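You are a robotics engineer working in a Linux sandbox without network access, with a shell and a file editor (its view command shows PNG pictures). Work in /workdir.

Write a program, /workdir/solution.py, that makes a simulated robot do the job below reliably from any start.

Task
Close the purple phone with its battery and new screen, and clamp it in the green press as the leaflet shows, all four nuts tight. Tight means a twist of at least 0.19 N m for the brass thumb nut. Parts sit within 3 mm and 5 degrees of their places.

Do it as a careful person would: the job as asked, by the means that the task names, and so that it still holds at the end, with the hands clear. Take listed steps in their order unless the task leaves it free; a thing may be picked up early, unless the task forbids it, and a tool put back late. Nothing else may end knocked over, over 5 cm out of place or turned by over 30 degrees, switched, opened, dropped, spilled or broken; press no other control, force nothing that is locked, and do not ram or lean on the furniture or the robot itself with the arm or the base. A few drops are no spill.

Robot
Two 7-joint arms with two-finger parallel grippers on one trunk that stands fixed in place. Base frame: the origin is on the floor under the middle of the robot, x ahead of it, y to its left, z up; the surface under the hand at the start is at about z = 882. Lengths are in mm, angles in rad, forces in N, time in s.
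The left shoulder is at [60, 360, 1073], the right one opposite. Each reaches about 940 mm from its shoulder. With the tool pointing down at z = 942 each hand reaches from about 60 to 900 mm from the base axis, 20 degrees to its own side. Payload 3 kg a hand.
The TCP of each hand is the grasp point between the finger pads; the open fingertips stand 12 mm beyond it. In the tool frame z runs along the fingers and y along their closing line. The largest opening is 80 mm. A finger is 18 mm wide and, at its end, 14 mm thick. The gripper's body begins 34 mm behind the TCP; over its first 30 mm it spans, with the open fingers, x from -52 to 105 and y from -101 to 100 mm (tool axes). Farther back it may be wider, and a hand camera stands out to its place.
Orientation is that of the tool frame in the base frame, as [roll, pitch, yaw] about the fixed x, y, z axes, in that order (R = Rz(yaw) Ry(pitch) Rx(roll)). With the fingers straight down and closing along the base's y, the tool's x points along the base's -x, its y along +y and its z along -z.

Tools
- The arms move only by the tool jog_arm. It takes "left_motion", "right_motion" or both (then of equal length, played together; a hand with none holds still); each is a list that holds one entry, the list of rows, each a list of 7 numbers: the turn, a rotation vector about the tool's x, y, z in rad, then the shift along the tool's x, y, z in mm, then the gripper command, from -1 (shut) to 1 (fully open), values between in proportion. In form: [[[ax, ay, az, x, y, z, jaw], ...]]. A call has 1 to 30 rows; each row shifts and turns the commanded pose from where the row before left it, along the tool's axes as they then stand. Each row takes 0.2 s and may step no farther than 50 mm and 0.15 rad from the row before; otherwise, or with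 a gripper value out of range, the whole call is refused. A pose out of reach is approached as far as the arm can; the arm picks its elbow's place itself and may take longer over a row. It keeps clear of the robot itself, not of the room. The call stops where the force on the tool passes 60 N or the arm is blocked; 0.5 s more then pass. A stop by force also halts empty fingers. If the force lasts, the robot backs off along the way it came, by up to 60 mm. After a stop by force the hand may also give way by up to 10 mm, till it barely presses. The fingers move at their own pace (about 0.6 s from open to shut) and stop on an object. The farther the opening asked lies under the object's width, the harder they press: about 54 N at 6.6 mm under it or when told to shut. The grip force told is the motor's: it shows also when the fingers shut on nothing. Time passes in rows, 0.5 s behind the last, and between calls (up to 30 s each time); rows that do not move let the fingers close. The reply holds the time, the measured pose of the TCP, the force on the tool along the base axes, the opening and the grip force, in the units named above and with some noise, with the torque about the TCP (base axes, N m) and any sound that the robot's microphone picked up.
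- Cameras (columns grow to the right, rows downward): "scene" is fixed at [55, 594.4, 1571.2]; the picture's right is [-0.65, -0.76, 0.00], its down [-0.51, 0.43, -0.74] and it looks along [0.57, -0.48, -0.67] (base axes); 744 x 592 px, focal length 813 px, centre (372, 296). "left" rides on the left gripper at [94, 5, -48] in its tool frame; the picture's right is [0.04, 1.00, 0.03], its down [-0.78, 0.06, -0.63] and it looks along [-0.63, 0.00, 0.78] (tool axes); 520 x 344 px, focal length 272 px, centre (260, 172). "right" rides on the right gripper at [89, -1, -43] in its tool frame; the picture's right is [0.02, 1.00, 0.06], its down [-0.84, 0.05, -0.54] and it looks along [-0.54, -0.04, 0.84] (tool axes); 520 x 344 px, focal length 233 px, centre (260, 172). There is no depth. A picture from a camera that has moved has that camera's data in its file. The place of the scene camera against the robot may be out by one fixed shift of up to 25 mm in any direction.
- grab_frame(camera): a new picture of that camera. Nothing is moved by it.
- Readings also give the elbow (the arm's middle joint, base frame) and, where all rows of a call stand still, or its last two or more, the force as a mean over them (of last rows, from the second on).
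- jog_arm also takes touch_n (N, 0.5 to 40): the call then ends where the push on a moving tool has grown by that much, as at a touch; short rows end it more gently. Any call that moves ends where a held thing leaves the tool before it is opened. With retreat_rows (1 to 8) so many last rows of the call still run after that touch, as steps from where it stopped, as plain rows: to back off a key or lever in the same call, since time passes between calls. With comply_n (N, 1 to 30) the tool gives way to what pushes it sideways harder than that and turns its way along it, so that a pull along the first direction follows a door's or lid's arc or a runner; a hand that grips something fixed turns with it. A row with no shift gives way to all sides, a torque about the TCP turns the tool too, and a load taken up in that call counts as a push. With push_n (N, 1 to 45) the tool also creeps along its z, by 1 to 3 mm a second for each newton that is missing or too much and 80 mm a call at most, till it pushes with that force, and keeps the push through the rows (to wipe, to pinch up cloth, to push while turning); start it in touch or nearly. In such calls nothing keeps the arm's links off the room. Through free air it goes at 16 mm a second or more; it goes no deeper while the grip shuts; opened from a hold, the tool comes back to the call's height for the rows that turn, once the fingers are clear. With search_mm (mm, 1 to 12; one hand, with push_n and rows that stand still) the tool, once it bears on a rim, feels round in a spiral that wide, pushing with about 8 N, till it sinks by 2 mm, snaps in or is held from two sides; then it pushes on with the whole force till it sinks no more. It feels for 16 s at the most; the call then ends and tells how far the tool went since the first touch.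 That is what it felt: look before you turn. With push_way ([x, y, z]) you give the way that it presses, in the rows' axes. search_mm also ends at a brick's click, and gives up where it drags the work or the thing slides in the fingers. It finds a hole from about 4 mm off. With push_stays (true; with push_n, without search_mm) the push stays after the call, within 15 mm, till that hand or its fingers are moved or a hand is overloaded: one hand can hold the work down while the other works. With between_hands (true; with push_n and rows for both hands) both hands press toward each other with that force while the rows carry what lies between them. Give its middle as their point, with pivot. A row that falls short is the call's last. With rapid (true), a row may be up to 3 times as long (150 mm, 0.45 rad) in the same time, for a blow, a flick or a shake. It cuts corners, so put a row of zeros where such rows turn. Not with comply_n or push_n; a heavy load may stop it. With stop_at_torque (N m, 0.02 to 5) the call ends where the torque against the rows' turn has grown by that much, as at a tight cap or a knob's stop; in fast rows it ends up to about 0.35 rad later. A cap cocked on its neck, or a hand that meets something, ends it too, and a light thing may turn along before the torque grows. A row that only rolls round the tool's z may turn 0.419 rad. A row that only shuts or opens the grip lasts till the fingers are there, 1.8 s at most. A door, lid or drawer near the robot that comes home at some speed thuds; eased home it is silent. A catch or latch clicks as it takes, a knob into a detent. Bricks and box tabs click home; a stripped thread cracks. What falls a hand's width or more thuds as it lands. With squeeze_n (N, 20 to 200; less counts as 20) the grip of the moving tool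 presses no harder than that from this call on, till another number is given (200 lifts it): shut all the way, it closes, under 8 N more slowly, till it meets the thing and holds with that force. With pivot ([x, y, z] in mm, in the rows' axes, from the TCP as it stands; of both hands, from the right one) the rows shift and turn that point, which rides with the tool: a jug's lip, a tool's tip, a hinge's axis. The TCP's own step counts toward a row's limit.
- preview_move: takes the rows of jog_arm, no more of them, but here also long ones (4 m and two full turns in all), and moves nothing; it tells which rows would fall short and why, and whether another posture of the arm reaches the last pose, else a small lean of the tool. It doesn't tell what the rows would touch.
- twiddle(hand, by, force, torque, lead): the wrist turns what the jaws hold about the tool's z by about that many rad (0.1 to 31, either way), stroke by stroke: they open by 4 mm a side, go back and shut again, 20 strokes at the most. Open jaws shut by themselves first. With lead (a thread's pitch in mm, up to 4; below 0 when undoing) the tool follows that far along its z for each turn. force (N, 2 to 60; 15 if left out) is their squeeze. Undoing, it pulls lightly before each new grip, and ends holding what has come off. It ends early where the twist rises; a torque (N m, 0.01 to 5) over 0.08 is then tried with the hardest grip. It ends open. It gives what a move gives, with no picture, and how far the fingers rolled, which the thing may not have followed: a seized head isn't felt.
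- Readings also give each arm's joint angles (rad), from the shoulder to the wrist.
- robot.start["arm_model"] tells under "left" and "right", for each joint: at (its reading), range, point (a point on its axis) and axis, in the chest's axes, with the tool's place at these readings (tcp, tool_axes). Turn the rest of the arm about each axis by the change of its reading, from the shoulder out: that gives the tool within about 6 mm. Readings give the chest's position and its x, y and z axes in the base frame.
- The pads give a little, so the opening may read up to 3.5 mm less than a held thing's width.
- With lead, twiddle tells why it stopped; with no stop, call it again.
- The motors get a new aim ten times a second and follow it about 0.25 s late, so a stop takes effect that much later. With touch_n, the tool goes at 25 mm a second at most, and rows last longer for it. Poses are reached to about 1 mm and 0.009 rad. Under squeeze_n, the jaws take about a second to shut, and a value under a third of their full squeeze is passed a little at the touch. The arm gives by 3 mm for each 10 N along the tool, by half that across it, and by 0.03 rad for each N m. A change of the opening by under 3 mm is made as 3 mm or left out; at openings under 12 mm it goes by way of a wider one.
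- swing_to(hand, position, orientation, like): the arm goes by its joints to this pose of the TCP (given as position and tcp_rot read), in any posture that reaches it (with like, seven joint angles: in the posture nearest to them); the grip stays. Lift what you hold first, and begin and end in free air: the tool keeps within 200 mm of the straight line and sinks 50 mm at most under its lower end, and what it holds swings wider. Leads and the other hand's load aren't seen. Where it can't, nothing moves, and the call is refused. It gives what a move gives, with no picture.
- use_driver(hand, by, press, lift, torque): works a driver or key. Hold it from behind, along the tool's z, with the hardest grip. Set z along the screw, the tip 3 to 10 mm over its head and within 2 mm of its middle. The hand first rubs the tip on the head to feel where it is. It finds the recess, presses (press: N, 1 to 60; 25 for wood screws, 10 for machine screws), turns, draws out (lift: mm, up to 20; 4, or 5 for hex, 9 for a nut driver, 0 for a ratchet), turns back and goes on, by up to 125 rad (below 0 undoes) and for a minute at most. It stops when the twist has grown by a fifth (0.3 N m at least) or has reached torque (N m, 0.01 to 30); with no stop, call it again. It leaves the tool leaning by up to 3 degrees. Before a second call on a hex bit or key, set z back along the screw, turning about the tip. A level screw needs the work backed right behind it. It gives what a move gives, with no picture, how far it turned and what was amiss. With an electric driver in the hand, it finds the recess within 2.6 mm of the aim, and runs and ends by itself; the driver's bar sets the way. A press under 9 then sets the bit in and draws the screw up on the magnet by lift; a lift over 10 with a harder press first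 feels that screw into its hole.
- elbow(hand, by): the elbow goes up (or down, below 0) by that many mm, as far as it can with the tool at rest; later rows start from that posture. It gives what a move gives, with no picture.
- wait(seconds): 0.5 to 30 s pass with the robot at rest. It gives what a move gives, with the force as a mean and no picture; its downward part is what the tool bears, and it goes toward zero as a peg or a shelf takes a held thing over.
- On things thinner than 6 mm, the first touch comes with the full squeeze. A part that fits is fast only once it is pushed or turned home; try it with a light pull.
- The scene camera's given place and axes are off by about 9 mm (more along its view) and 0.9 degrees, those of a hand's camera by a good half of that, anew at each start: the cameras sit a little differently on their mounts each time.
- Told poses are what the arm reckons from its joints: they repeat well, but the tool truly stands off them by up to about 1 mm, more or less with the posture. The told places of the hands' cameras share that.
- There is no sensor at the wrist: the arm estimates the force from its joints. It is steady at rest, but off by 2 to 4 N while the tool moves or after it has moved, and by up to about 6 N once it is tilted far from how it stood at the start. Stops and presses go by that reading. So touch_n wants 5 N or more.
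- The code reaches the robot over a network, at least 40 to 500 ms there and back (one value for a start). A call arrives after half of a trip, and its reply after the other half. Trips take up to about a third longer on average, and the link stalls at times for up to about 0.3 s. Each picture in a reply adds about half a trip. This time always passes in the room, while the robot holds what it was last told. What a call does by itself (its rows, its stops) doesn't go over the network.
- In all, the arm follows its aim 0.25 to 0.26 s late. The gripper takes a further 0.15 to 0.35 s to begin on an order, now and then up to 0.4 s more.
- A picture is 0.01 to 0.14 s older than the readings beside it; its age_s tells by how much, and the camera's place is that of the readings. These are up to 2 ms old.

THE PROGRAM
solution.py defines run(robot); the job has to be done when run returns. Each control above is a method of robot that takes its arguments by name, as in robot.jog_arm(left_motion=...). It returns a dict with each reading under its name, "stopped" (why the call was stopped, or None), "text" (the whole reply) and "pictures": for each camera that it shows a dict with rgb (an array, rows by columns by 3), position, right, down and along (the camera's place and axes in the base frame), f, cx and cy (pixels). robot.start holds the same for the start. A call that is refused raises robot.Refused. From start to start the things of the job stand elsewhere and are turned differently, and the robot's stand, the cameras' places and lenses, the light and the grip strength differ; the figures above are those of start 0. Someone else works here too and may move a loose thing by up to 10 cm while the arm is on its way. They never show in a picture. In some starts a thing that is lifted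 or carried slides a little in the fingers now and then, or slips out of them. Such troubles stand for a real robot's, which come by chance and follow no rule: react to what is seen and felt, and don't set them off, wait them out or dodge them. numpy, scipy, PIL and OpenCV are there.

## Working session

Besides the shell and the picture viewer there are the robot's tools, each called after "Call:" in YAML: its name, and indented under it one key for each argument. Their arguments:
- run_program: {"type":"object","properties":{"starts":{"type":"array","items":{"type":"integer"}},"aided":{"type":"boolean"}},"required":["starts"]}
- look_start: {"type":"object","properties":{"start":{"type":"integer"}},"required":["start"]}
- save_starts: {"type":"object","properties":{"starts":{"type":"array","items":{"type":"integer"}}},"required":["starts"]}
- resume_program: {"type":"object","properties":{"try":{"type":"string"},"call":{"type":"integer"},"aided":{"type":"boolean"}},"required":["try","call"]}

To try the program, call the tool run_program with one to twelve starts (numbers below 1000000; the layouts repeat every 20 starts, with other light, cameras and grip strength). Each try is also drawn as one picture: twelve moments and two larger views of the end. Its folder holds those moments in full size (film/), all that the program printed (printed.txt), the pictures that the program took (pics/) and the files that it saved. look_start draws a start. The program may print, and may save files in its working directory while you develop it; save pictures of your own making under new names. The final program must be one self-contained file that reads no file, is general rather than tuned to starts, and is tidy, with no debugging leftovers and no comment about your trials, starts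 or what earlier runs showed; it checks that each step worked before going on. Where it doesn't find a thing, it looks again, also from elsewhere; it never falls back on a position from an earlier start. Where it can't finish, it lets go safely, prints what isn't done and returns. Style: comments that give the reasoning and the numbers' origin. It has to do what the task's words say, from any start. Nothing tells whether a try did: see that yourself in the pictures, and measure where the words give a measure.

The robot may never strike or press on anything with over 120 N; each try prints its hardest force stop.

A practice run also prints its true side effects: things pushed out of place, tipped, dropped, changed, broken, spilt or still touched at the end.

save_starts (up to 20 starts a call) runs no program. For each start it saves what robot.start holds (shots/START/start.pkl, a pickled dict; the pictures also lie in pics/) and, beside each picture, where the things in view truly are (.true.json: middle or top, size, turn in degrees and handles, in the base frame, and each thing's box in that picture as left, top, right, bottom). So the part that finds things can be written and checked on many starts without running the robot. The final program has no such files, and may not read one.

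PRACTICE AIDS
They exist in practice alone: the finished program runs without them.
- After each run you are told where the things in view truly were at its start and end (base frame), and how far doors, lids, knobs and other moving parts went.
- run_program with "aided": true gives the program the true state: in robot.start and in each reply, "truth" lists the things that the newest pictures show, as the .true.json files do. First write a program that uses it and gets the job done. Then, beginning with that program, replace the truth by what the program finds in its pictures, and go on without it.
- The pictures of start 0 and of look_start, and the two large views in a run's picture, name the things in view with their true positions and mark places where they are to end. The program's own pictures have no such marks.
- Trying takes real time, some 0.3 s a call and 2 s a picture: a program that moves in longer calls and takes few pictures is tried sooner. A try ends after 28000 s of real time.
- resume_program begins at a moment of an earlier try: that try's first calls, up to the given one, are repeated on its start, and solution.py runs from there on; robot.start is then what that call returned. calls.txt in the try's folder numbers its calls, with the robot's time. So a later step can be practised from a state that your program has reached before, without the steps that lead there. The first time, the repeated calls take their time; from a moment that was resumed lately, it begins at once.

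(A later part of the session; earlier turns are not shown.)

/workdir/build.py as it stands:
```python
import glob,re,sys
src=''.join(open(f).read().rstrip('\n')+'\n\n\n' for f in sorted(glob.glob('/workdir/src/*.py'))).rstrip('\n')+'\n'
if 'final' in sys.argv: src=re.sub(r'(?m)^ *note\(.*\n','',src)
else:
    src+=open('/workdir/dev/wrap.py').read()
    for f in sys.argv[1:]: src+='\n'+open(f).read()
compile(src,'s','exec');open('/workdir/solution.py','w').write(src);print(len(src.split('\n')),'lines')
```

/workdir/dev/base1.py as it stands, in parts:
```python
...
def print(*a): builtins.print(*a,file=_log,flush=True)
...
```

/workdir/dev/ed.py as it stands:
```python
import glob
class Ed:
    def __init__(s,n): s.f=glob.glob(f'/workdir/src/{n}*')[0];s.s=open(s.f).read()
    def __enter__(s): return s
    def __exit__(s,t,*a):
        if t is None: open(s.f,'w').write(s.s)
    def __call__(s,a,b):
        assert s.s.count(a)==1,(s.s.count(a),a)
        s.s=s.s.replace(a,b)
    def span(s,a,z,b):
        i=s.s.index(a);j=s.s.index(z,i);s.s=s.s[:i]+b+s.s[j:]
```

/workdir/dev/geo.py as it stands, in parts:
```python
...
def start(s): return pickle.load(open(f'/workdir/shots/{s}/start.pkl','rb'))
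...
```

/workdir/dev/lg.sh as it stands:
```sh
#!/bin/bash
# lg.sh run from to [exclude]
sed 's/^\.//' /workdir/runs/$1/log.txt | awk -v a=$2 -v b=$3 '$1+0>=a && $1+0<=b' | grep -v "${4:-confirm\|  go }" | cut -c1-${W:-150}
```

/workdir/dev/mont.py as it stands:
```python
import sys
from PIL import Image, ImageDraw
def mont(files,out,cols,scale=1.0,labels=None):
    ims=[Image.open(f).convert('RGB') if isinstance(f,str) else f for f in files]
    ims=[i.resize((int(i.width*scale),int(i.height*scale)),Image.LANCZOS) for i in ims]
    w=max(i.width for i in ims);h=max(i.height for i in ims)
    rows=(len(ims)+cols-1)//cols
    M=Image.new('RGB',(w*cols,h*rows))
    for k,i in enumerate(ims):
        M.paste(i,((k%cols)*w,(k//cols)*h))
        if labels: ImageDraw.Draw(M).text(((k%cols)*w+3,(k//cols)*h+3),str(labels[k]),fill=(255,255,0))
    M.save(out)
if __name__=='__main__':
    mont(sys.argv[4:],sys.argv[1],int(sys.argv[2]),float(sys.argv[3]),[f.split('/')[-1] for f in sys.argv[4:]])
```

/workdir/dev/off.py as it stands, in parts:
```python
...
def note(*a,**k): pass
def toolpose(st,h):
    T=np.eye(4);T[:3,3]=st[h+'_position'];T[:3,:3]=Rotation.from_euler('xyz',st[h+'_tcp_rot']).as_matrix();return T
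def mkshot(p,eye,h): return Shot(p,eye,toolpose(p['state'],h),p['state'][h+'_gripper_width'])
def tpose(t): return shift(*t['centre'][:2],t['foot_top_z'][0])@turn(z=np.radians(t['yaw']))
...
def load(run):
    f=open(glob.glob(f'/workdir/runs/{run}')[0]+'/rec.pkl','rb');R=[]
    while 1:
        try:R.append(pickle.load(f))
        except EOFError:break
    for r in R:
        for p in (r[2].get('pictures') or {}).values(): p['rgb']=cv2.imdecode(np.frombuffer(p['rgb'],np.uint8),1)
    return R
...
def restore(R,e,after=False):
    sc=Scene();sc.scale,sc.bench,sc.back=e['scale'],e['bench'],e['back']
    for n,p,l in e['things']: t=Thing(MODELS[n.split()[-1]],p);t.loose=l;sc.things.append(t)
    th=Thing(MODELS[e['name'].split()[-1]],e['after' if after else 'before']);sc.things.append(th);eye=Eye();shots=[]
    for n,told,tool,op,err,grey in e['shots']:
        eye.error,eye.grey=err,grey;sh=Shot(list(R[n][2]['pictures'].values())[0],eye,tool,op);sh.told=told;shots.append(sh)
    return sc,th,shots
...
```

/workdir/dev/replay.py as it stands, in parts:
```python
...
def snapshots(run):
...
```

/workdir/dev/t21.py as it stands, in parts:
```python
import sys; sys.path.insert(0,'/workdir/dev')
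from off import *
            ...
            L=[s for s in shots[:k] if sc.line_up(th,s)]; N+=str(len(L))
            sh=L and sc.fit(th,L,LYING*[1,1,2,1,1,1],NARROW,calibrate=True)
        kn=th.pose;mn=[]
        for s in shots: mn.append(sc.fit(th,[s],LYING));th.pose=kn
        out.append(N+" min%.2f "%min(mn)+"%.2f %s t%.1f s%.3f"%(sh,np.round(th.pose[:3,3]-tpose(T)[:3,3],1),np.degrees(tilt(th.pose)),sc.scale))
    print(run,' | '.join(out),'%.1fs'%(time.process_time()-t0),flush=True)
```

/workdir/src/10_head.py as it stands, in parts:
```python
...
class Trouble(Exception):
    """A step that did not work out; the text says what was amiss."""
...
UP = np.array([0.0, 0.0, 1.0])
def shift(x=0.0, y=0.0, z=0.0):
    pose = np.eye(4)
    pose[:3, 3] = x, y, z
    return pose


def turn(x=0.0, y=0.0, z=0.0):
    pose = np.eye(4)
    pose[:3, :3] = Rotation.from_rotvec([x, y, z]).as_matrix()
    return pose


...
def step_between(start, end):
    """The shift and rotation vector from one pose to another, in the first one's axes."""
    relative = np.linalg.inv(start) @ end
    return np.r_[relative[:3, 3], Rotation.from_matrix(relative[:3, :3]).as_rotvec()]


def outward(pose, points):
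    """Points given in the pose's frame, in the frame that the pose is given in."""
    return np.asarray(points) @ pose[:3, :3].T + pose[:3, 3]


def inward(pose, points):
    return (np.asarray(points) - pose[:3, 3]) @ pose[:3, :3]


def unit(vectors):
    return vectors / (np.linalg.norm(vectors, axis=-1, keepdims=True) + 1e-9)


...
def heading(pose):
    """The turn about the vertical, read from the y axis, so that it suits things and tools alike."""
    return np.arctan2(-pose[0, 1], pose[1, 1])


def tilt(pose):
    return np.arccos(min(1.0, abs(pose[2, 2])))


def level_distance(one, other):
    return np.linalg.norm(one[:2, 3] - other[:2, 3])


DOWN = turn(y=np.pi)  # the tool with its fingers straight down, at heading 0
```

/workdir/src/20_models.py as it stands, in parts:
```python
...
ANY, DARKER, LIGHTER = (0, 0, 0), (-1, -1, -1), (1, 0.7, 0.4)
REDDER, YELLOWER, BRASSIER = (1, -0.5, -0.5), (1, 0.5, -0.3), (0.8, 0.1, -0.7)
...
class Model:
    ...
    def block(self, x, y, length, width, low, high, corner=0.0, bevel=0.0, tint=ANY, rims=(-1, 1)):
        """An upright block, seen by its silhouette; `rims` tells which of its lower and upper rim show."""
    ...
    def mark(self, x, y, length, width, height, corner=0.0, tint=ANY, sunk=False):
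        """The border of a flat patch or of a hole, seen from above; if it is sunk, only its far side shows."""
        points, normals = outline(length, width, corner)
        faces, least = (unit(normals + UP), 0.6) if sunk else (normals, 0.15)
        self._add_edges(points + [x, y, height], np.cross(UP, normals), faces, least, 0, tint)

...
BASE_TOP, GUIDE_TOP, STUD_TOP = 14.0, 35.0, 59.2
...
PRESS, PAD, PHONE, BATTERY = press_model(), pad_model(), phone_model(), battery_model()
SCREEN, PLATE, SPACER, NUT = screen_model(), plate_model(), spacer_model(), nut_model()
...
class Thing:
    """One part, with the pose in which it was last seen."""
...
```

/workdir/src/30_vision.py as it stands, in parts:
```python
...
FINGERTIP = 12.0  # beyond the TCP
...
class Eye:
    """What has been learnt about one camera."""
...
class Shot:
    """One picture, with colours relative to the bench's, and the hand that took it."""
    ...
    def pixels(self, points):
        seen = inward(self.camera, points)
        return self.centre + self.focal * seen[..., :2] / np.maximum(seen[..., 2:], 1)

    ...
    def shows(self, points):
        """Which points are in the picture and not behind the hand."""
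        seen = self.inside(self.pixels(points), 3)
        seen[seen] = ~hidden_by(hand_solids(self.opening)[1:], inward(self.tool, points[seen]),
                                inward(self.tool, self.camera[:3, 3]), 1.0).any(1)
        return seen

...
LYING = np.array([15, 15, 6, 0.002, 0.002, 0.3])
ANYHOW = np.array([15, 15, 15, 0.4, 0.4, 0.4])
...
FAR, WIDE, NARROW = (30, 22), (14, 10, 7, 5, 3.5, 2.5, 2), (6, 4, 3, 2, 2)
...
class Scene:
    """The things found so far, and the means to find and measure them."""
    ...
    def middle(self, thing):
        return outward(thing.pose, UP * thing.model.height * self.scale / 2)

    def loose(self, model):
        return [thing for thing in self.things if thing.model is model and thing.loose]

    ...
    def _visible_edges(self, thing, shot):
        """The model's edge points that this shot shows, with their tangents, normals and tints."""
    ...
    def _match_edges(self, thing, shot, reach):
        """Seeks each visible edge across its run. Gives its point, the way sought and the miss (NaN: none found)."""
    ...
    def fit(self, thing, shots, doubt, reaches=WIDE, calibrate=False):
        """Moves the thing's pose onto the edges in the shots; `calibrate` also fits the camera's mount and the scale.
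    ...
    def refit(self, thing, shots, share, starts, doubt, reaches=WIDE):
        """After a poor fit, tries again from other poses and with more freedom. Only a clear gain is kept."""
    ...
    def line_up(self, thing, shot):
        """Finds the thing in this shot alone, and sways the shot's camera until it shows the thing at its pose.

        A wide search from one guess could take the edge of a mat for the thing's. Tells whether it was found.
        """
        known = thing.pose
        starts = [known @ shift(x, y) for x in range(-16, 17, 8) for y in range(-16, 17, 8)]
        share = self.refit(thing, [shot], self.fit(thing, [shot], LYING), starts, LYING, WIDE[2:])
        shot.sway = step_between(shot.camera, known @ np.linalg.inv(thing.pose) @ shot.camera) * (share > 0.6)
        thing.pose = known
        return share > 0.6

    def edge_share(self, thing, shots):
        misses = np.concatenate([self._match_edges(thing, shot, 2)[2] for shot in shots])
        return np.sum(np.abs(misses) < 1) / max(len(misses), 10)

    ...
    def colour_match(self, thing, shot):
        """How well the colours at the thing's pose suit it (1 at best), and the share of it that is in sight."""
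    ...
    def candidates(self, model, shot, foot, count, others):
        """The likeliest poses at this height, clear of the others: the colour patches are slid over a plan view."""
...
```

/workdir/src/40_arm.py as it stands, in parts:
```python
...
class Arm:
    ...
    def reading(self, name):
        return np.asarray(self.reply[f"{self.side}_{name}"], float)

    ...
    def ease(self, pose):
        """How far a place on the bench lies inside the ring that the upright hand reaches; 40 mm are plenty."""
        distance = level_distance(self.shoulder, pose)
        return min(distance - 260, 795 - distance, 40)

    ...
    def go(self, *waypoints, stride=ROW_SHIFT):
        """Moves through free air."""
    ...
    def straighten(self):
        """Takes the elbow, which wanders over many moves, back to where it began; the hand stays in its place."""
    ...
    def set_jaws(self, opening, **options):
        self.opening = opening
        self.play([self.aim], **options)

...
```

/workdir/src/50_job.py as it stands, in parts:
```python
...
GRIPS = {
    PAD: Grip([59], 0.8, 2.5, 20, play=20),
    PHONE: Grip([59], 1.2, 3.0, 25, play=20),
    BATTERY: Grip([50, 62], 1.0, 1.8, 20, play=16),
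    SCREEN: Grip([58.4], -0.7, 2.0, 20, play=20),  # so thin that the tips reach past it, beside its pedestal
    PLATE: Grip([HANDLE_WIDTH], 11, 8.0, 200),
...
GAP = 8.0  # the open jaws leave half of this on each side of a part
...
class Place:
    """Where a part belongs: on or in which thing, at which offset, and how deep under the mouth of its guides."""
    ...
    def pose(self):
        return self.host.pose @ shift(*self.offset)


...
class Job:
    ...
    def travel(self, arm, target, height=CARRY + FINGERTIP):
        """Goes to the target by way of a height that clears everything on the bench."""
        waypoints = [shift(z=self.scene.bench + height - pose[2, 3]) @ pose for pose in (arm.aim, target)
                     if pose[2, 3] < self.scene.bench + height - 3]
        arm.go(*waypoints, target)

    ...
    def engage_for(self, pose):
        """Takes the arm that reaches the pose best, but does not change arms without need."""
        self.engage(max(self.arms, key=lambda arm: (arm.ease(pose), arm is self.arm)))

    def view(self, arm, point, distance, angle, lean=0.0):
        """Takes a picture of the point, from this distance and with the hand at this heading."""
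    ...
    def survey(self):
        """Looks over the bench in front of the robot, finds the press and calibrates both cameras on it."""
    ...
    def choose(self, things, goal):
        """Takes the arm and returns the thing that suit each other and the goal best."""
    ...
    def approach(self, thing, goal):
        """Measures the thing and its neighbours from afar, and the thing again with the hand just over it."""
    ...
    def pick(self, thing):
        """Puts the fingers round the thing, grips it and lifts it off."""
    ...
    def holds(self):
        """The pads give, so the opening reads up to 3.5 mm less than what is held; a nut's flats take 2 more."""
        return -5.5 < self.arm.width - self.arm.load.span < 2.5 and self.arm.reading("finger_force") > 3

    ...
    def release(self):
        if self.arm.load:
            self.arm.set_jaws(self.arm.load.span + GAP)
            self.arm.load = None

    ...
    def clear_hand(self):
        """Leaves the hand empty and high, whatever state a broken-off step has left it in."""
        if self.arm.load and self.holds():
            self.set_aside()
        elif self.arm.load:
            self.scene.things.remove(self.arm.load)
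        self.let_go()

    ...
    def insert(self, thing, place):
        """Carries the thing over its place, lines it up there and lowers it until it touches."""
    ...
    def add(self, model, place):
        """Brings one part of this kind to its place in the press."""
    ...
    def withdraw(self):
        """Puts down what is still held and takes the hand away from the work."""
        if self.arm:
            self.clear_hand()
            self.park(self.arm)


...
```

```bash
cd /workdir && cat > tmp/e.py <<'E'
import sys; sys.path.insert(0,'/workdir/dev')
from ed import Ed
with Ed(30) as r:
    r('''        known = thing.pose
        starts = [known @ shift(x, y) for x in range(-16, 17, 8) for y in range(-16, 17, 8)]
        share = self.refit(thing, [shot], self.fit(thing, [shot], LYING), starts, LYING, WIDE[2:])
''','''        def starts():
            yield from (known @ shift(x, y) for x in range(-16, 17, 8) for y in range(-16, 17, 8))
            yield from self.candidates(thing.model, shot, self.bench, 2, [])

        known = thing.pose
        share = self.refit(thing, [shot], self.fit(thing, [shot], LYING), starts(), LYING, WIDE[1:])
''')
s=open('/workdir/dev/t21.py').read()
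s=s.replace("sh=L and sc.fit","sh=len(L) and sc.fit").replace("mn.append(sc.fit(th,[s],LYING));th.pose=kn","mn.append(sc.edge_share(th,[s]))").replace('" min%.2f "%min(mn)','" min%.2f all%.2f "%(min(mn),sc.edge_share(th,shots))')
open('/workdir/dev/t21.py','w').write(s)
E
python tmp/e.py
(python dev/t21.py 3 '01[36]*' > tmp/o0.txt &  python dev/t21.py 2 '01[36]*' > tmp/o1.txt; wait); cut -c10- tmp/o0.txt; cut -c10- tmp/o1.txt
```

```text
101 112456 min0.73 all0.79 0.79 [ 0.4  1.1 -0.7] t0.1 s0.986 | 123456 min0.72 all0.85 0.86 [-0.9  1.2  0.5] t0.2 s0.988 7.3s
102 123456 min0.80 all0.85 0.86 [ 0.1  1.  -0.3] t0.1 s0.978 | 123456 min0.72 all0.90 0.90 [0.2 0.5 0.8] t0.1 s0.975 5.4s
103 123456 min0.76 all0.83 0.84 [-0.  -0.7  0.4] t0.1 s0.974 | 123456 min0.74 all0.87 0.87 [-0.5  0.   0.7] t0.1 s0.976 4.7s
104 123456 min0.78 all0.90 0.90 [ 0.6 -0.4  0.1] t0.2 s0.944 | 123456 min0.81 all0.87 0.87 [ 0.3 -0.1 -0.4] t0.3 s0.943 4.6s
105 123456 min0.81 all0.85 0.85 [ 0.2 -0.4  0.4] t0.2 s0.977 | 123456 min0.76 all0.85 0.86 [ 0.3 -0.1 -0.4] t0.3 s0.978 3.2s
108 123456 min0.83 all0.87 0.87 [-0.3  0.5  0.4] t0.1 s0.950 | 123456 min0.88 all0.91 0.91 [0.3 0.1 0.3] t0.1 s0.951 2.5s
109 123456 min0.80 all0.85 0.86 [ 0.9 -0.3  0.1] t0.3 s0.966 | 123456 min0.80 all0.89 0.89 [ 0.6 -0.4  0.1] t0.1 s0.966 3.4s
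111 123456 min0.79 all0.86 0.86 [-0.1  0.2  0.5] t0.1 s0.942 | 123456 min0.85 all0.91 0.91 [-0.7  0.8  0.7] t0.1 s0.942 3.2s
113 123456 min0.75 all0.85 0.85 [-0.2  0.1  0.7] t0.1 s0.968 | 123456 min0.89 all0.92 0.93 [-0.4  0.1  0.9] t0.1 s0.969 2.2s
116 123456 min0.81 all0.85 0.87 [-0.  -0.2  1.1] t0.2 s0.995 | 123456 min0.79 all0.83 0.85 [-0.3 -0.8 -0.3] t0.1 s0.995 3.3s
118 123456 min0.77 all0.80 0.80 [0.3 0.6 0.8] t0.2 s0.927 | 123456 min0.86 all0.88 0.88 [-0.8  0.3  0.6] t0.1 s0.932 2.5s
119 123456 min0.74 all0.81 0.82 [-0.6 -0.2  0.4] t0.1 s0.985 | 123456 min0.78 all0.88 0.88 [-0.4 -0.3  0.6] t0.2 s0.985 4.6s
108 123456 min0.82 all0.87 0.88 [-0.3  0.5 -0.8] t0.2 s0.950 | 123456 min0.86 all0.91 0.91 [ 0.3  0.1 -0.2] t0.1 s0.950 2.8s
118 123456 min0.76 all0.79 0.79 [0.4 0.5 1.6] t0.1 s0.927 | 123456 min0.86 all0.88 0.88 [-0.7  0.2  0. ] t0.1 s0.932 3.3s
122 123456 min0.69 all0.78 0.80 [0.2 1.4 0.4] t0.3 s0.977 | 123456 min0.84 all0.93 0.93 [0.7 0.2 0.6] t0.2 s0.974 2.4s
129 123456 min0.77 all0.83 0.84 [ 0.5 -0.2  0.3] t0.1 s0.969 | 123456 min0.80 all0.87 0.87 [ 0.5 -1.1  0.5] t0.1 s0.969 2.3s
101 123456 min0.73 all0.79 0.80 [ 0.4  1.1 -0.5] t0.2 s0.986 | 123456 min0.73 all0.85 0.86 [-0.9  1.2  0.4] t0.2 s0.987 4.8s
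102 123456 min0.80 all0.85 0.86 [ 0.1  1.  -0.3] t0.1 s0.978 | 123456 min0.72 all0.90 0.90 [0.2 0.5 0.6] t0.1 s0.976 6.6s
103 123456 min0.77 all0.84 0.84 [-0.  -0.7  0.4] t0.1 s0.974 | 123456 min0.74 all0.87 0.87 [-0.5  0.   0.7] t0.1 s0.976 4.7s
104 123456 min0.78 all0.90 0.90 [ 0.6 -0.4  0.1] t0.2 s0.944 | 123456 min0.81 all0.86 0.87 [ 0.4 -0.1 -0.4] t0.3 s0.943 4.5s
105 123456 min0.81 all0.85 0.85 [ 0.2 -0.4  0.4] t0.2 s0.977 | 123456 min0.76 all0.85 0.86 [ 0.3 -0.1 -0.2] t0.2 s0.977 2.2s
108 123456 min0.83 all0.87 0.87 [-0.3  0.5  0.3] t0.1 s0.950 | 123456 min0.88 all0.91 0.91 [ 0.2  0.1 -0.1] t0.2 s0.950 4.6s
109 123456 min0.80 all0.85 0.86 [ 0.9 -0.4  0.2] t0.3 s0.966 | 123456 min0.80 all0.88 0.89 [ 0.6 -0.4  0.4] t0.1 s0.967 2.7s
111 123456 min0.79 all0.86 0.86 [-0.1  0.2  0.6] t0.1 s0.942 | 123456 min0.85 all0.91 0.91 [-0.7  0.8  0.7] t0.1 s0.942 2.0s
113 123456 min0.75 all0.85 0.85 [-0.2  0.1  0.6] t0.1 s0.969 | 123456 min0.89 all0.92 0.92 [-0.4  0.1  0.9] t0.1 s0.969 2.4s
116 123456 min0.81 all0.86 0.87 [-0.  -0.1  0.7] t0.2 s0.996 | 123456 min0.79 all0.83 0.85 [-0.3 -0.9 -0.3] t0.1 s0.994 3.2s
118 123456 min0.77 all0.80 0.80 [0.3 0.6 0.9] t0.1 s0.927 | 123456 min0.86 all0.88 0.88 [-0.8  0.3  0.6] t0.1 s0.933 2.8s
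119 123456 min0.74 all0.81 0.81 [-0.6 -0.2  0.4] t0.1 s0.985 | 123456 min0.79 all0.89 0.89 [-0.4 -0.4  0.5] t0.1 s0.985 3.9s
108 123456 min0.83 all0.87 0.88 [-0.3  0.5 -0.6] t0.2 s0.950 | 123456 min0.85 all0.91 0.91 [ 0.3  0.1 -0.1] t0.1 s0.950 3.6s
118 123456 min0.76 all0.79 0.79 [0.4 0.5 1.7] t0.1 s0.927 | 123456 min0.86 all0.88 0.88 [-0.7  0.2 -0.3] t0.1 s0.933 3.3s
122 123456 min0.69 all0.78 0.80 [0.2 1.4 0.4] t0.3 s0.977 | 123456 min0.84 all0.93 0.93 [0.7 0.2 0.6] t0.2 s0.974 2.5s
129 123456 min0.77 all0.83 0.84 [ 0.5 -0.2  0.1] t0.1 s0.969 | 123456 min0.81 all0.87 0.87 [ 0.5 -1.1  0.3] t0.1 s0.968 2.9s
```

```bash
cd /workdir && cat > tmp/e.py <<'E'
import sys; sys.path.insert(0,'/workdir/dev')
from ed import Ed
with Ed(40) as r:
    r('''            try:
                self.reply = self.robot.jog_arm(**{f"{self.side}_motion": [rows]}, **options)
            except self.robot.Refused as refusal:
                raise Trouble(f"a move of the {self.side} arm was refused ({refusal})") from refusal
''','''            self.order(self.robot.jog_arm, **{f"{self.side}_motion": [rows]}, **options)
''')
    r('''    def play(self, path, **options):''','''    def order(self, control, **arguments):
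        try:
            self.reply = control(**arguments)
        except self.robot.Refused as refusal:
            raise Trouble(f"a move of the {self.side} arm was refused ({refusal})") from refusal

    def play(self, path, **options):''')
    r.span('''    def straighten(self):''','''    def set_jaws(''','''    def swing(self, pose):
        """Goes by the joints to a pose high over the bench, in the posture most like the one that it began in."""
        told = np.linalg.inv(self.bias) @ pose
        self.order(self.robot.swing_to, hand=self.side, position=told[:3, 3].tolist(),
                   orientation=Rotation.from_matrix(told[:3, :3]).as_euler("xyz").tolist(),
                   like=list(self.robot.start[f"{self.side}_joint angles"]))
        note("  swing", self.side, self.reading("joint angles"), step_between(pose, self.pose) * [1, 1, 1, 1e3, 1e3, 1e3], level=1)
        self.aim = self.pose
        if self.reply["stopped"]:
            raise Trouble(f"the {self.side} arm did not get where it was sent ({self.reply['stopped']})")

''')
    r('''        self.robot, self.side, self.reply = robot, side, robot.start
''','''        self.robot, self.side, self.reply = robot, side, robot.start
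        self.way = 1 if side == "left" else -1  # along y, to its own side
''')
with Ed(50) as r:
    r.span('''    def park(self, arm):''','''    def engage_for(''','''    def other(self, arm):
        return self.right if arm is self.left else self.left

    def berth(self, arm):
        return shift(380, arm.way * max(arm.way * self.press.pose[1, 3] + 350, 380), self.scene.bench + 320) @ DOWN

    def park(self, arm):
        self.travel(arm, self.berth(arm))
        with contextlib.suppress(Trouble):  # the elbow wanders over many moves, until it is in the other hand's way
            arm.swing(arm.pose)

    def engage(self, arm):
        if self.arm is not arm:
            self.park(self.other(arm))
            self.arm = arm

''')
    r('''            share = lined_up and scene.fit(press, lined_up, doubt, NARROW, calibrate=True)
''','''            if lined_up:
                scene.fit(press, lined_up, doubt, NARROW, calibrate=True)
''')
    r('note("  cal", share, len','note("  cal", min(scene.edge_share(press, [shot]) for shot in shots), len')
    r('''        if len(lined_up) < 4 or share < 0.55:
''','''        if min(scene.edge_share(press, [shot]) for shot in shots) < 0.45:
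''')
    r('''        else:  # each arm's told poses are off in their own way
''','''        elif level_distance(known, press.pose) > 5:
            raise Trouble("the press has been moved")
        else:  # each arm's told poses are off in their own way
''')
    r('''        scene = self.scene
        shots = []
        for lean, x in''','''        scene = self.scene = Scene()
        self.arm, shots = None, []
        for arm in self.arms:
            arm.eye = Eye()
        for lean, x in''')
    r('''        self.scene = Scene()
        self.press = None
''','''        self.scene, self.press = None, None
''')
    r('''        self.survey()
        press = self.press
''','''        try:
            self.survey()
        except Trouble:
            self.withdraw()
            self.survey()
        press = self.press
''')
    r('''            ways = [(turn(z=spin) @ shift(z=tips), grip.spans[0]) for spin in np.arange(36) * np.pi / 18]
''','''            foot = shift(z=model.height * scale) @ DOWN if thing.pose[2, 2] < 0 else shift()
            ways = [(foot @ turn(z=spin) @ shift(z=tips), grip.spans[0]) for spin in np.arange(36) * np.pi / 18]
''')
    r('''    def set_aside(self):''','''    def turn_over(self):
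        """Passes an upturned nut to the other hand: high over the bench, face to face, with the fingers crossed."""
        giver, taker, nut = self.arm, self.other(self.arm), self.arm.load
        grasp = turn(z=heading(nut.grasp) + np.pi / 2) @ shift(z=GRIPS[NUT].tips + FINGERTIP) @ DOWN
        try:
            taker.set_jaws(nut.span + 2 * GAP)
            giver.swing(shift(450, 0, self.scene.bench + 350) @ turn(x=-giver.way * np.pi / 2) @ DOWN @ turn(z=np.pi / 4))
            tool = giver.pose @ np.linalg.inv(nut.grasp) @ grasp
            taker.swing(tool @ shift(z=-160))
            taker.play([tool @ shift(z=-back) for back in (120, 80, 40)])
            if taker.play([tool], touch_n=15):
                raise Trouble("the fingers do not get round a nut")
            taker.set_jaws(0.0, squeeze_n=GRIPS[NUT].squeeze)
            self.release()
            self.arm, taker.load, nut.grasp = taker, nut, grasp
            note("  handed", taker.width, taker.reading("finger_force"), taker.reading("ft_force"), truth=nut)
        finally:
            for arm in (taker, giver):
                arm.play([arm.aim @ shift(z=-back) for back in (40, 80)])
            for arm in (taker, giver):
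                arm.swing(self.berth(arm))

    def set_aside(self):''')
    r('''        if self.arm.load and self.holds():
            self.set_aside()
''','''        if self.arm.load and self.holds() and self.arm.load.grasp[2, 2] > 0.9:
            self.turn_over()
        if self.arm.load and self.holds():
            self.set_aside()
''')
    r('''                if tilt(thing.grasp) < 0.1 and self.arm.ease(goal) >= 0:''','''                if thing.grasp[2, 2] < -np.cos(0.1) and self.arm.ease(goal) >= 0:''')
E
python tmp/e.py; cat > dev/x_flip.py <<'E'


def _run(robot):
    job = Job(robot); job.survey(); sc = job.scene; press = job.press
    job.add(PAD, Place(press, np.array([0, 0, BASE_TOP]) * sc.scale, 21 * sc.scale))
    goal = press.pose
    nut = job.choose(sc.loose(NUT), goal); job.approach(nut, goal); job.pick(nut)
    nut.grasp = np.linalg.inv(shift(z=14 * sc.scale) @ DOWN) @ nut.grasp
    job.travel(job.arm, job.berth(job.arm))
    job.clear_hand()
    for k in range(2):
        for a in (0, 0.8): job.view(job.arm, nut.pose[:3, 3], 200, heading(press.pose) + a * np.sign(job.arm.twist_range.mean())); note("VIEW", truth=nut)
        job.view(job.arm, nut.pose[:3, 3] + [0, 100, 0], 270, heading(press.pose), 0.1); note("VIEW", truth=nut)
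        try: job.approach(nut, goal)
        except Trouble as t: note("TROUBLE", t)
        job.engage(job.other(job.arm))
    for model in (NUT, NUT, NUT, SPACER, SPACER):
        try:
            th = job.choose([t for t in sc.loose(model) if t is not nut], goal); job.approach(th, goal); job.pick(th)
            arm = job.arm; top = shift(z=82) @ arm.aim
            arm.go(top); arm.opening = th.span + 8
            way = unit((press.pose[:3, 3] - top[:3, 3]) * [1, 1, 0])
            arm.play([top] + [shift(*way * 30 * k) @ top for k in range(1, 5)]); arm.load = None; sc.things.remove(th)
            sc.missing = lambda m: 0
            job.view(arm, th.pose[:3, 3], 270, heading(press.pose), 0.1); note("DROPPED", model.name, truth=th)
            job.view(arm, th.pose[:3, 3], 200, heading(press.pose)); note("DROPPED", model.name, truth=th)
        except Trouble as t: note("TROUBLE", t); job.clear_hand()
    job.withdraw()
E
python build.py dev/x_flip.py
```

```text
1575 lines
```

Call:
run_program:
  starts: [103]
  aided: true

```text
start 103: the program ran to its end; ended at 295 s after 166 calls; force stops 0; side effects: none; picture: runs/017_start103/film.png
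truly, at the start (base frame, mm): green screen press middle [452.0, 94.0, 918.0], turned -3.0 degrees; red press pad middle [465.0, -119.0, 904.0], turned -4.0 degrees; open purple phone middle [497.0, 214.0, 906.0], turned 0.0 degrees; pouch battery middle [646.0, -167.0, 902.0], turned -18.0 degrees; replacement screen middle [471.0, -30.0, 903.0], turned -4.0 degrees; red press pad middle [640.0, -253.0, 903.0], turned -4.0 degrees; pressure plate middle [637.0, -24.0, 917.0], turned 100.0 degrees; nylon spacer middle [681.0, 120.0, 898.0], turned -22.0 degrees; nylon spacer middle [679.0, 166.0, 898.0], turned 125.0 degrees; nylon spacer middle [651.0, 111.0, 898.0], turned 15.0 degrees; nylon spacer middle [662.0, 224.0, 898.0], turned 10.0 degrees; brass thumb nut middle [716.0, 192.0, 901.0], turned -149.0 degrees; brass thumb nut middle [607.0, 108.0, 901.0], turned -125.0 degrees; brass thumb nut middle [615.0, 220.0, 901.0], turned -23.0 degrees; brass thumb nut middle [640.0, 156.0, 901.0], turned -51.0 degrees; phone mat middle [497.0, 214.0, 896.0], turned -90.0 degrees
truly, at the end (base frame, mm): green screen press middle [452.0, 94.0, 918.0], turned -3.0 degrees; red press pad middle [452.0, 94.0, 906.0], turned -3.0 degrees; open purple phone middle [497.0, 214.0, 906.0], turned 0.0 degrees; pouch battery middle [646.0, -167.0, 902.0], turned -18.0 degrees; replacement screen middle [471.0, -30.0, 903.0], turned -4.0 degrees; red press pad middle [640.0, -253.0, 903.0], turned -4.0 degrees; pressure plate middle [637.0, -24.0, 917.0], turned 100.0 degrees; nylon spacer middle [682.0, 119.0, 898.0], turned -22.0 degrees; nylon spacer middle [679.0, 166.0, 898.0], turned 125.0 degrees; nylon spacer middle [651.0, 111.0, 898.0], turned 15.0 degrees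; nylon spacer middle [662.0, 224.0, 898.0], turned 10.0 degrees; brass thumb nut middle [716.0, 192.0, 901.0], turned -150.0 degrees; brass thumb nut middle [466.0, -121.0, 908.0], turned -139.0 degrees; brass thumb nut middle [602.0, 217.0, 899.0], turned -32.0 degrees; brass thumb nut middle [639.0, 156.0, 901.0], turned -51.0 degrees; bath lid middle [574.0, -471.0, 1004.0], turned to -0.0 degrees (shut 0.0, open 105.0)
truly, parts that move: bath lid turns from 0 (shut) to 105 (open) degrees: -0 at the start, -0 to -0 on the way, -0 at the end
```

```bash
cd /workdir && W=150 bash dev/lg.sh 017_start103 52 170 'confirm\|  go \|found\|grasp\|short'
```

```text
52 87   press True 0.89 [-0.1 -0.1 0.0 0.0 -0.0 -0.7] <452.0 93.5 890.0 h-3.2 t0.1> TRUE 452 94 889 h-3 t0
52 87   inspect 0.96 [0.99 1.00] [0.2 0.3 0.4 -3.9 10.8 -1.7] TRUE 452 94 903 h-3 t0
56 92   lies [0.94, 0.95] <607.5 108.0 894.0 h0.0 t0.0> TRUE 607 108 894 h-125 t0
58 97   gripped 26.70 26.88 20.00
62 108   swing right [1.6 -0.6 -0.9 2.4 1.5 0.7 0.2] [0.3 -0.1 0.1 1.4 -5.1 0.2]
63 111   swing left [1.0 -0.8 -0.9 2.5 1.2 1.1 -1.2] [-0.1 0.5 0.1 1.9 1.8 -1.2]
67 120   handed 26.50 16.30 [-0.2 -5.8 0.9] TRUE 640 156 894 h-51 t0
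70 126   swing left [-0.1 -0.7 -0.1 2.4 -0.1 1.5 -0.2] [0.8 0.4 -0.4 -0.6 -0.0 0.4]
71 129   swing right [0.0 -0.8 -0.0 2.4 -0.0 1.5 -0.0] [0.4 -0.5 0.2 -3.4 0.6 4.0]
73 137   STOP stopped in row 13 (left hand): the force on the tool changed by as much as was asked; the commanded pose now lies on the row's line, as 
73 137   aside <465.4 -119.6 918.0 h-3.2 t0.0> -1.02 TRUE 640 156 894 h-51 t0
77 142 VIEW TRUE 466 -121 901 h-139 t180
79 145 VIEW TRUE 466 -121 901 h-139 t180
81 148 VIEW TRUE 466 -121 901 h-139 t180
83 150   refit nut 0.83 <469.9 -120.3 890.0 h2.6 t19.8>
83 150   refit nut 0.84 <471.8 -121.4 887.1 h-3.4 t17.5>
83 150   refit nut 0.86 <471.4 -120.5 887.7 h0.2 t18.2>
83 150   refit nut 0.88 <462.1 -120.0 900.9 h-13.1 t83.4>
83 150   refit nut 0.89 <460.5 -120.7 903.0 h-1.9 t87.7>
85 157   lies [0.74, 0.5] <458.7 -120.6 906.6 h-1.5 t85.7> TRUE 466 -121 901 h-139 t180
87 169   swing left [-0.2 -0.7 -0.0 2.4 -0.0 1.5 -0.2] [-0.3 0.1 0.2 -0.0 4.0 2.0]
89 172 VIEW TRUE 466 -121 901 h-139 t180
91 175 VIEW TRUE 466 -121 901 h-139 t180
93 178 VIEW TRUE 466 -121 901 h-139 t180
97 187   lies [0.83, 0.5] <459.4 -120.5 907.0 h-1.2 t87.6> TRUE 466 -121 901 h-139 t180
99 195   swing right [-0.1 -0.8 0.1 2.4 0.0 1.5 -0.1] [0.0 0.2 0.0 0.0 0.0 -1.0]
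103 202   lies [0.91, 0.95] <640.5 155.6 894.0 h0.0 t0.0> TRUE 640 156 894 h-51 t0
105 206   gripped 25.80 26.88 19.80
108 212   SOUND ['heard: thud']
110 213 DROPPED nut TRUE 639 156 894 h-51 t0
112 215 DROPPED nut TRUE 639 156 894 h-51 t0
116 220   lies [0.95, 0.98] <615.7 220.5 893.8 h0.0 t0.0> TRUE 615 220 894 h-23 t0
118 225   gripped 24.80 26.88 20.00
121 230   SOUND ['heard: thud']
123 232 DROPPED nut TRUE 602 217 882 h-32 t42
125 234 DROPPED nut TRUE 602 217 882 h-32 t42
129 238   lies [0.91, 0.92] <717.0 191.6 893.5 h0.0 t0.0> TRUE 716 192 894 h-149 t0
131 244   gripped 25.80 26.88 19.90
136 251 DROPPED nut TRUE 716 192 894 h-150 t0
138 253 DROPPED nut TRUE 716 192 894 h-150 t0
142 258   lies [0.93, 0.95] <651.3 110.6 893.9 h-0.0 t0.0> TRUE 651 111 894 h15 t0
144 263   gripped 17.90 19.48 40.40
149 270 DROPPED spacer TRUE 651 111 894 h15 t0
151 272 DROPPED spacer TRUE 651 111 894 h15 t0
155 276   lies [0.91, 0.91] <681.9 119.5 893.8 h0.0 t0.0> TRUE 681 120 894 h-22 t0
157 281   gripped 17.30 19.48 35.40
162 288 DROPPED spacer TRUE 682 119 894 h-22 t0
164 290 DROPPED spacer TRUE 682 119 894 h-22 t0
166 295   swing left [-0.2 -0.7 -0.0 2.4 -0.0 1.5 -0.2] [-0.4 0.0 0.0 -0.0 2.0 0.0]
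166 295 END cpu 9.07
```

```bash
cd /workdir && cat > dev/nuts.py <<'E'
from off import *
import functools
load=functools.cache(load); snapshots=functools.cache(snapshots)
def shot_at(run,n):
    R=load(run);S=snapshots(run);side,p=list(R[n][2]['pictures'].items())[0]
    es=[(e,x) for e in S for x in e['shots'] if list(R[x[0]][2]['pictures'])[0]==side and e['n']>37]
    e,x=min(es,key=lambda ex:abs(ex[1][0]-n)+1000*(ex[1][0]<37))
    bias=x[2]@np.linalg.inv(toolpose_before(R,x[0],side))
    eye=Eye();eye.error,eye.grey=x[4],x[5]
    k=n
    while side+'_position' not in R[k][2]: k-=1
    return Shot(p,eye,bias@toolpose(R[k][2],side),R[k][2][side+'_gripper_width'],bias)
def toolpose_before(R,n,side):
    while side+'_position' not in R[n][2]: n-=1
    return toolpose(R[n][2],side)
def scene_at(run,n,near):
    R=load(run);S=snapshots(run);e=min(S,key=lambda e:abs(e['n']-n));sc,th,_=restore(R,e,True)
    sc.things=[t for t in sc.things if t.model.symmetry or np.linalg.norm(t.pose[:2,3]-near[:2])>18];return sc
def true_at(run,n,near,name='nut'):
    R=load(run)
    return min((t for t in R[n][2]['truth'] if t['name'].endswith(name)),key=lambda t:np.linalg.norm(np.subtract(t['centre'][:2],near[:2])))
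def crop(sh,c,size=240,r=26,sc=None,th=None):
    p=sh.pixels(np.array(c,float));h=r*sh.focal/inward(sh.camera,c)[2]
    im=Image.fromarray(np.clip(sh.rgb*150,0,255).astype(np.uint8)).transform((size,size),Image.EXTENT,(p[0]+.5-h,p[1]+.5-h,p[0]+.5+h,p[1]+.5+h),Image.BICUBIC)
    if th:
        d=ImageDraw.Draw(im);l,a,m=sc._match_edges(th,sh,2)
        for q,e in zip((sh.pixels(outward(th.pose,l))-p+h)*size/2/h,m): d.rectangle([q[0]-1,q[1]-1,q[0]+1,q[1]+1],fill=(0,255,0) if abs(e)<.5 else (255,255,0) if abs(e)<1 else (255,0,255))
    return im.rotate(180)
E
cat > tmp/v.py <<'E'
import sys; sys.path.insert(0,'/workdir/dev')
from nuts import *
ims=[]
for run,ns,near in (('017_start103',(77,79,81,85,89,97),(466,-121)),('016_start129',(260,262,264,266,272,411),(644,104)),('017_start103',(123,125,127),(602,217)),('016_start129',(215,217,219),(608,207))):
    for n in ns:
        t=true_at(run,n,near); ims.append(crop(shot_at(run,n),t['centre']))
mont(ims,'tmp/a.png',6)
E
rm -f tmp/a.png; python tmp/v.py
```

```text
(no output)
```

View /workdir/tmp/a.png

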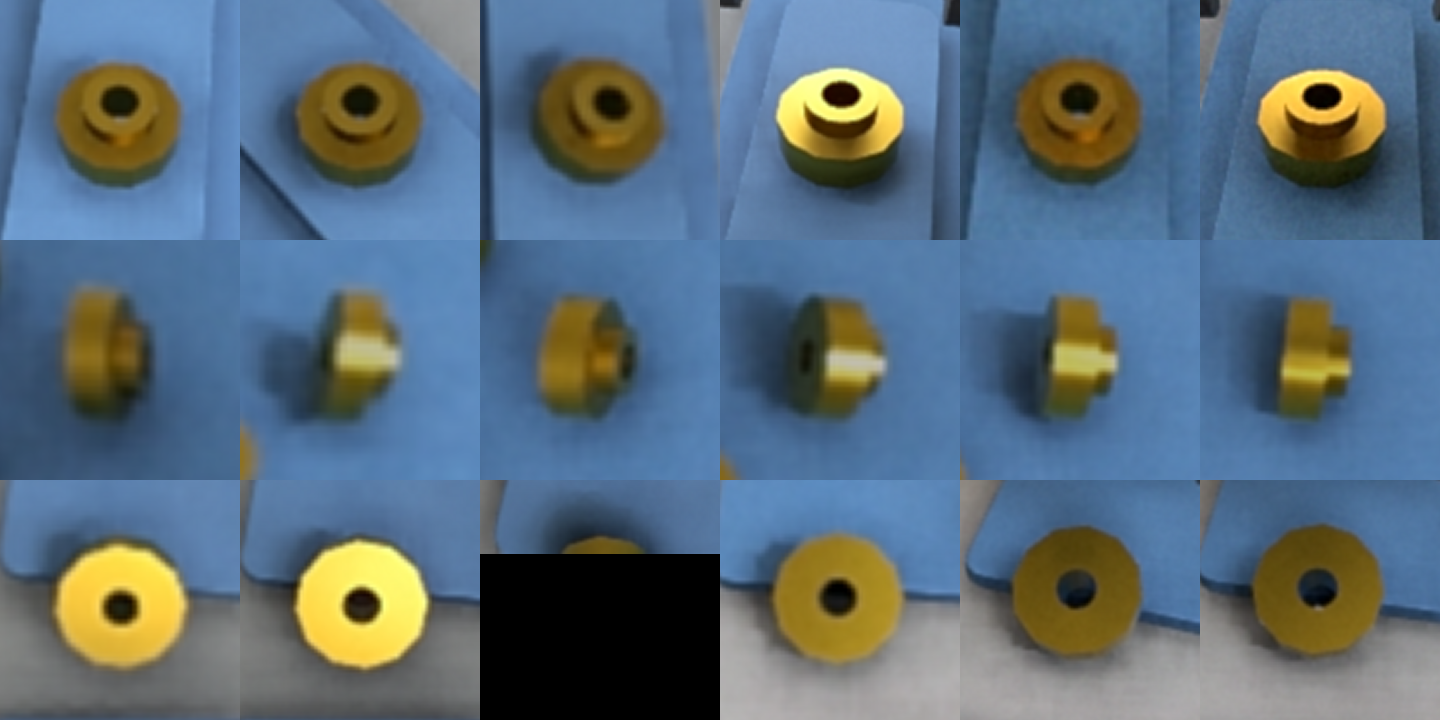

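```bash
cd /workdir && cat > tmp/e.py <<'E'
import sys; sys.path.insert(0,'/workdir/dev')
from ed import Ed
with Ed(20) as r:
    r('''        """The border of a flat patch or of a hole, seen from above; if it is sunk, only its far side shows."""''',
      '''        """The border of a flat patch or of a hole, at height 0 on the underside. Of a sunk one the far side shows."""''')
    r('''np.cross(UP, normals), faces, least, 0, tint)''','''np.cross(UP if height else -UP, normals), faces, least, 0, tint)''')
    r('''    model.block(0, 0, 15.5, 15.5, 0, 4.5, corner=7.75, tint=BRASSIER, rims=(-1,))  # the collar
''','''    model.block(0, 0, 15.5, 15.5, 0, 4.5, corner=7.75, rims=(-1,))  # the collar
    model.mark(0, 0, 15.5, 15.5, 0, corner=7.75)
    model.mark(0, 0, 8.2, 8.2, 0, corner=4.1, tint=DARKER)
''')
with Ed(30) as r:
    r(" and thing.pose[2, 2] > -0.25","")
E
python tmp/e.py; cat > dev/t22.py <<'E'
import sys; sys.path.insert(0,'/workdir/dev')
from nuts import *
ims=[]
C=[('017_start103',ns,(466,-121)) for ns in((77,),(81,),(89,),(83,85),(95,97))]+[('016_start129',ns,(644,104)) for ns in((260,),(262,),(264,),(266,),(272,),(411,),(264,411),(260,262,264,266))]+[('017_start103',(125,),(602,217)),('016_start129',(215,),(608,207)),('016_start129',(215,217),(608,207)),('017_start103',(101,),(640,156)),('017_start103',(101,103),(640,156)),('016_start129',(249,),(641,88)),('016_start129',(249,251),(641,88))]
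for run,ns,near in C:
    t=true_at(run,ns[0],near); shots=[shot_at(run,n) for n in ns]; sc=scene_at(run,ns[0],np.array(near)); c=np.array(t['centre'])
    mid=shift(z=7); base=shift(*c+[1,1,-7]); o=[];best=(0,None)
    for name,tips,doubt in (('lev',[turn()],LYING),('up',[DOWN],LYING),('.7',[turn(.7*np.cos(w),.7*np.sin(w)) for w in np.arange(8)*np.pi/4],ANYHOW),('1.5',[turn(1.5*np.cos(w),1.5*np.sin(w)) for w in np.arange(8)*np.pi/4],ANYHOW)):
        res=[]
        for tip in tips:
            th=Thing(NUT,base@mid@tip@np.linalg.inv(mid)); s=sc.fit(th,shots,doubt); res.append((s,th))
        s,th=max(res,key=lambda r:r[0]); n=sum(len(sc._visible_edges(th,x)[0]) for x in shots)
        o.append('%s %.2f n%d t%.0f d%.0f c%.2f'%(name,s,n,np.degrees(np.arccos(th.pose[2,2])),np.linalg.norm(sc.middle(th)-c),sc.colour_match(th,shots[0])[0]))
        if s>best[0]: best=(s,th)
    print(ns,'T%d'%t['tilt'],' | '.join(o)); ims.append(crop(shots[-1],c,200,sc=sc,th=best[1]))
mont(ims,'tmp/a.png',7)
E
rm -f tmp/a.png; python dev/t22.py
```

```text
(77,) T180 lev 0.61 n64 t0 d7 c0.81 | up 0.81 n108 t180 d3 c0.88 | .7 0.86 n66 t21 d12 c0.90 | 1.5 0.78 n68 t85 d9 c0.84
(81,) T180 lev 0.66 n64 t0 d6 c0.78 | up 0.72 n109 t180 d4 c0.86 | .7 1.00 n64 t17 d23 c0.93 | 1.5 0.84 n64 t86 d13 c0.87
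(89,) T180 lev 0.62 n64 t0 d6 c0.83 | up 0.73 n109 t180 d2 c0.90 | .7 0.91 n64 t18 d15 c0.96 | 1.5 0.80 n64 t81 d11 c0.83
(83, 85) T180 lev 0.48 n128 t0 d0 c0.78 | up 0.81 n213 t180 d0 c0.87 | .7 0.60 n132 t24 d5 c0.86 | 1.5 0.56 n165 t94 d2 c0.84
(95, 97) T180 lev 0.50 n128 t0 d4 c0.83 | up 0.74 n215 t180 d1 c0.88 | .7 0.59 n130 t24 d4 c0.87 | 1.5 0.59 n165 t93 d1 c0.80
(260,) T90 lev 0.43 n68 t0 d3 c0.47 | up 0.44 n105 t180 d7 c0.67 | .7 0.67 n78 t69 d11 c0.57 | 1.5 0.80 n101 t89 d6 c0.60
(262,) T90 lev 0.45 n64 t0 d7 c0.44 | up 0.41 n106 t180 d6 c0.08 | .7 0.85 n65 t97 d52 c0.39 | 1.5 0.88 n56 t100 d8 c0.12
(264,) T90 lev 0.41 n64 t0 d3 c0.59 | up 0.44 n109 t180 d5 c0.57 | .7 0.69 n77 t58 d9 c0.60 | 1.5 0.94 n98 t87 d6 c0.62
(266,) T90 lev 0.44 n64 t0 d6 c0.49 | up 0.34 n108 t180 d4 c0.45 | .7 0.94 n77 t89 d14 c0.17 | 1.5 0.91 n76 t90 d7 c0.13
(272,) T90 lev 0.30 n64 t0 d3 c0.42 | up 0.37 n109 t180 d8 c0.52 | .7 0.87 n63 t95 d12 c0.10 | 1.5 0.91 n57 t97 d11 c0.17
(411,) T90 lev 0.34 n64 t0 d5 c0.40 | up 0.32 n109 t180 d6 c0.56 | .7 0.93 n58 t91 d6 c0.42 | 1.5 0.98 n50 t92 d6 c0.49
(264, 411) T90 lev 0.45 n128 t0 d17 c0.68 | up 0.30 n218 t180 d4 c0.50 | .7 0.62 n136 t95 d7 c0.40 | 1.5 0.93 n160 t88 d2 c0.62
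(260, 262, 264, 266) T90 lev 0.29 n260 t0 d9 c0.60 | up 0.43 n429 t180 d5 c0.60 | .7 0.57 n283 t60 d5 c0.48 | 1.5 0.78 n351 t89 d1 c0.60
(125,) T42 lev 0.67 n64 t0 d5 c1.00 | up 0.41 n109 t180 d0 c1.00 | .7 1.00 n64 t28 d1 c1.00 | 1.5 1.00 n64 t28 d2 c1.00
(215,) T32 lev 0.75 n64 t0 d4 c0.99 | up 0.45 n109 t180 d2 c0.99 | .7 1.00 n64 t29 d1 c1.00 | 1.5 1.00 n64 t33 d1 c1.00
(215, 217) T32 lev 0.62 n128 t0 d1 c0.97 | up 0.33 n215 t180 d9 c1.00 | .7 0.91 n128 t35 d1 c1.00 | 1.5 0.91 n128 t36 d2 c1.00
(101,) T0 lev 0.91 n64 t0 d2 c1.00 | up 0.39 n108 t180 d3 c0.89 | .7 0.91 n64 t1 d2 c1.00 | 1.5 0.84 n64 t32 d23 c0.98
(101, 103) T0 lev 0.94 n128 t0 d1 c0.98 | up 0.27 n216 t180 d10 c1.00 | .7 0.94 n128 t0 d1 c0.98 | 1.5 0.54 n128 t48 d12 c0.99
(249,) T0 lev 0.89 n64 t0 d2 c1.00 | up 0.36 n109 t180 d3 c0.88 | .7 0.89 n64 t3 d2 c1.00 | 1.5 0.81 n64 t33 d26 c0.99
(249, 251) T0 lev 0.93 n128 t0 d1 c0.98 | up 0.28 n215 t180 d14 c1.00 | .7 0.93 n129 t0 d1 c0.98 | 1.5 0.57 n128 t84 d8 c0.87
```

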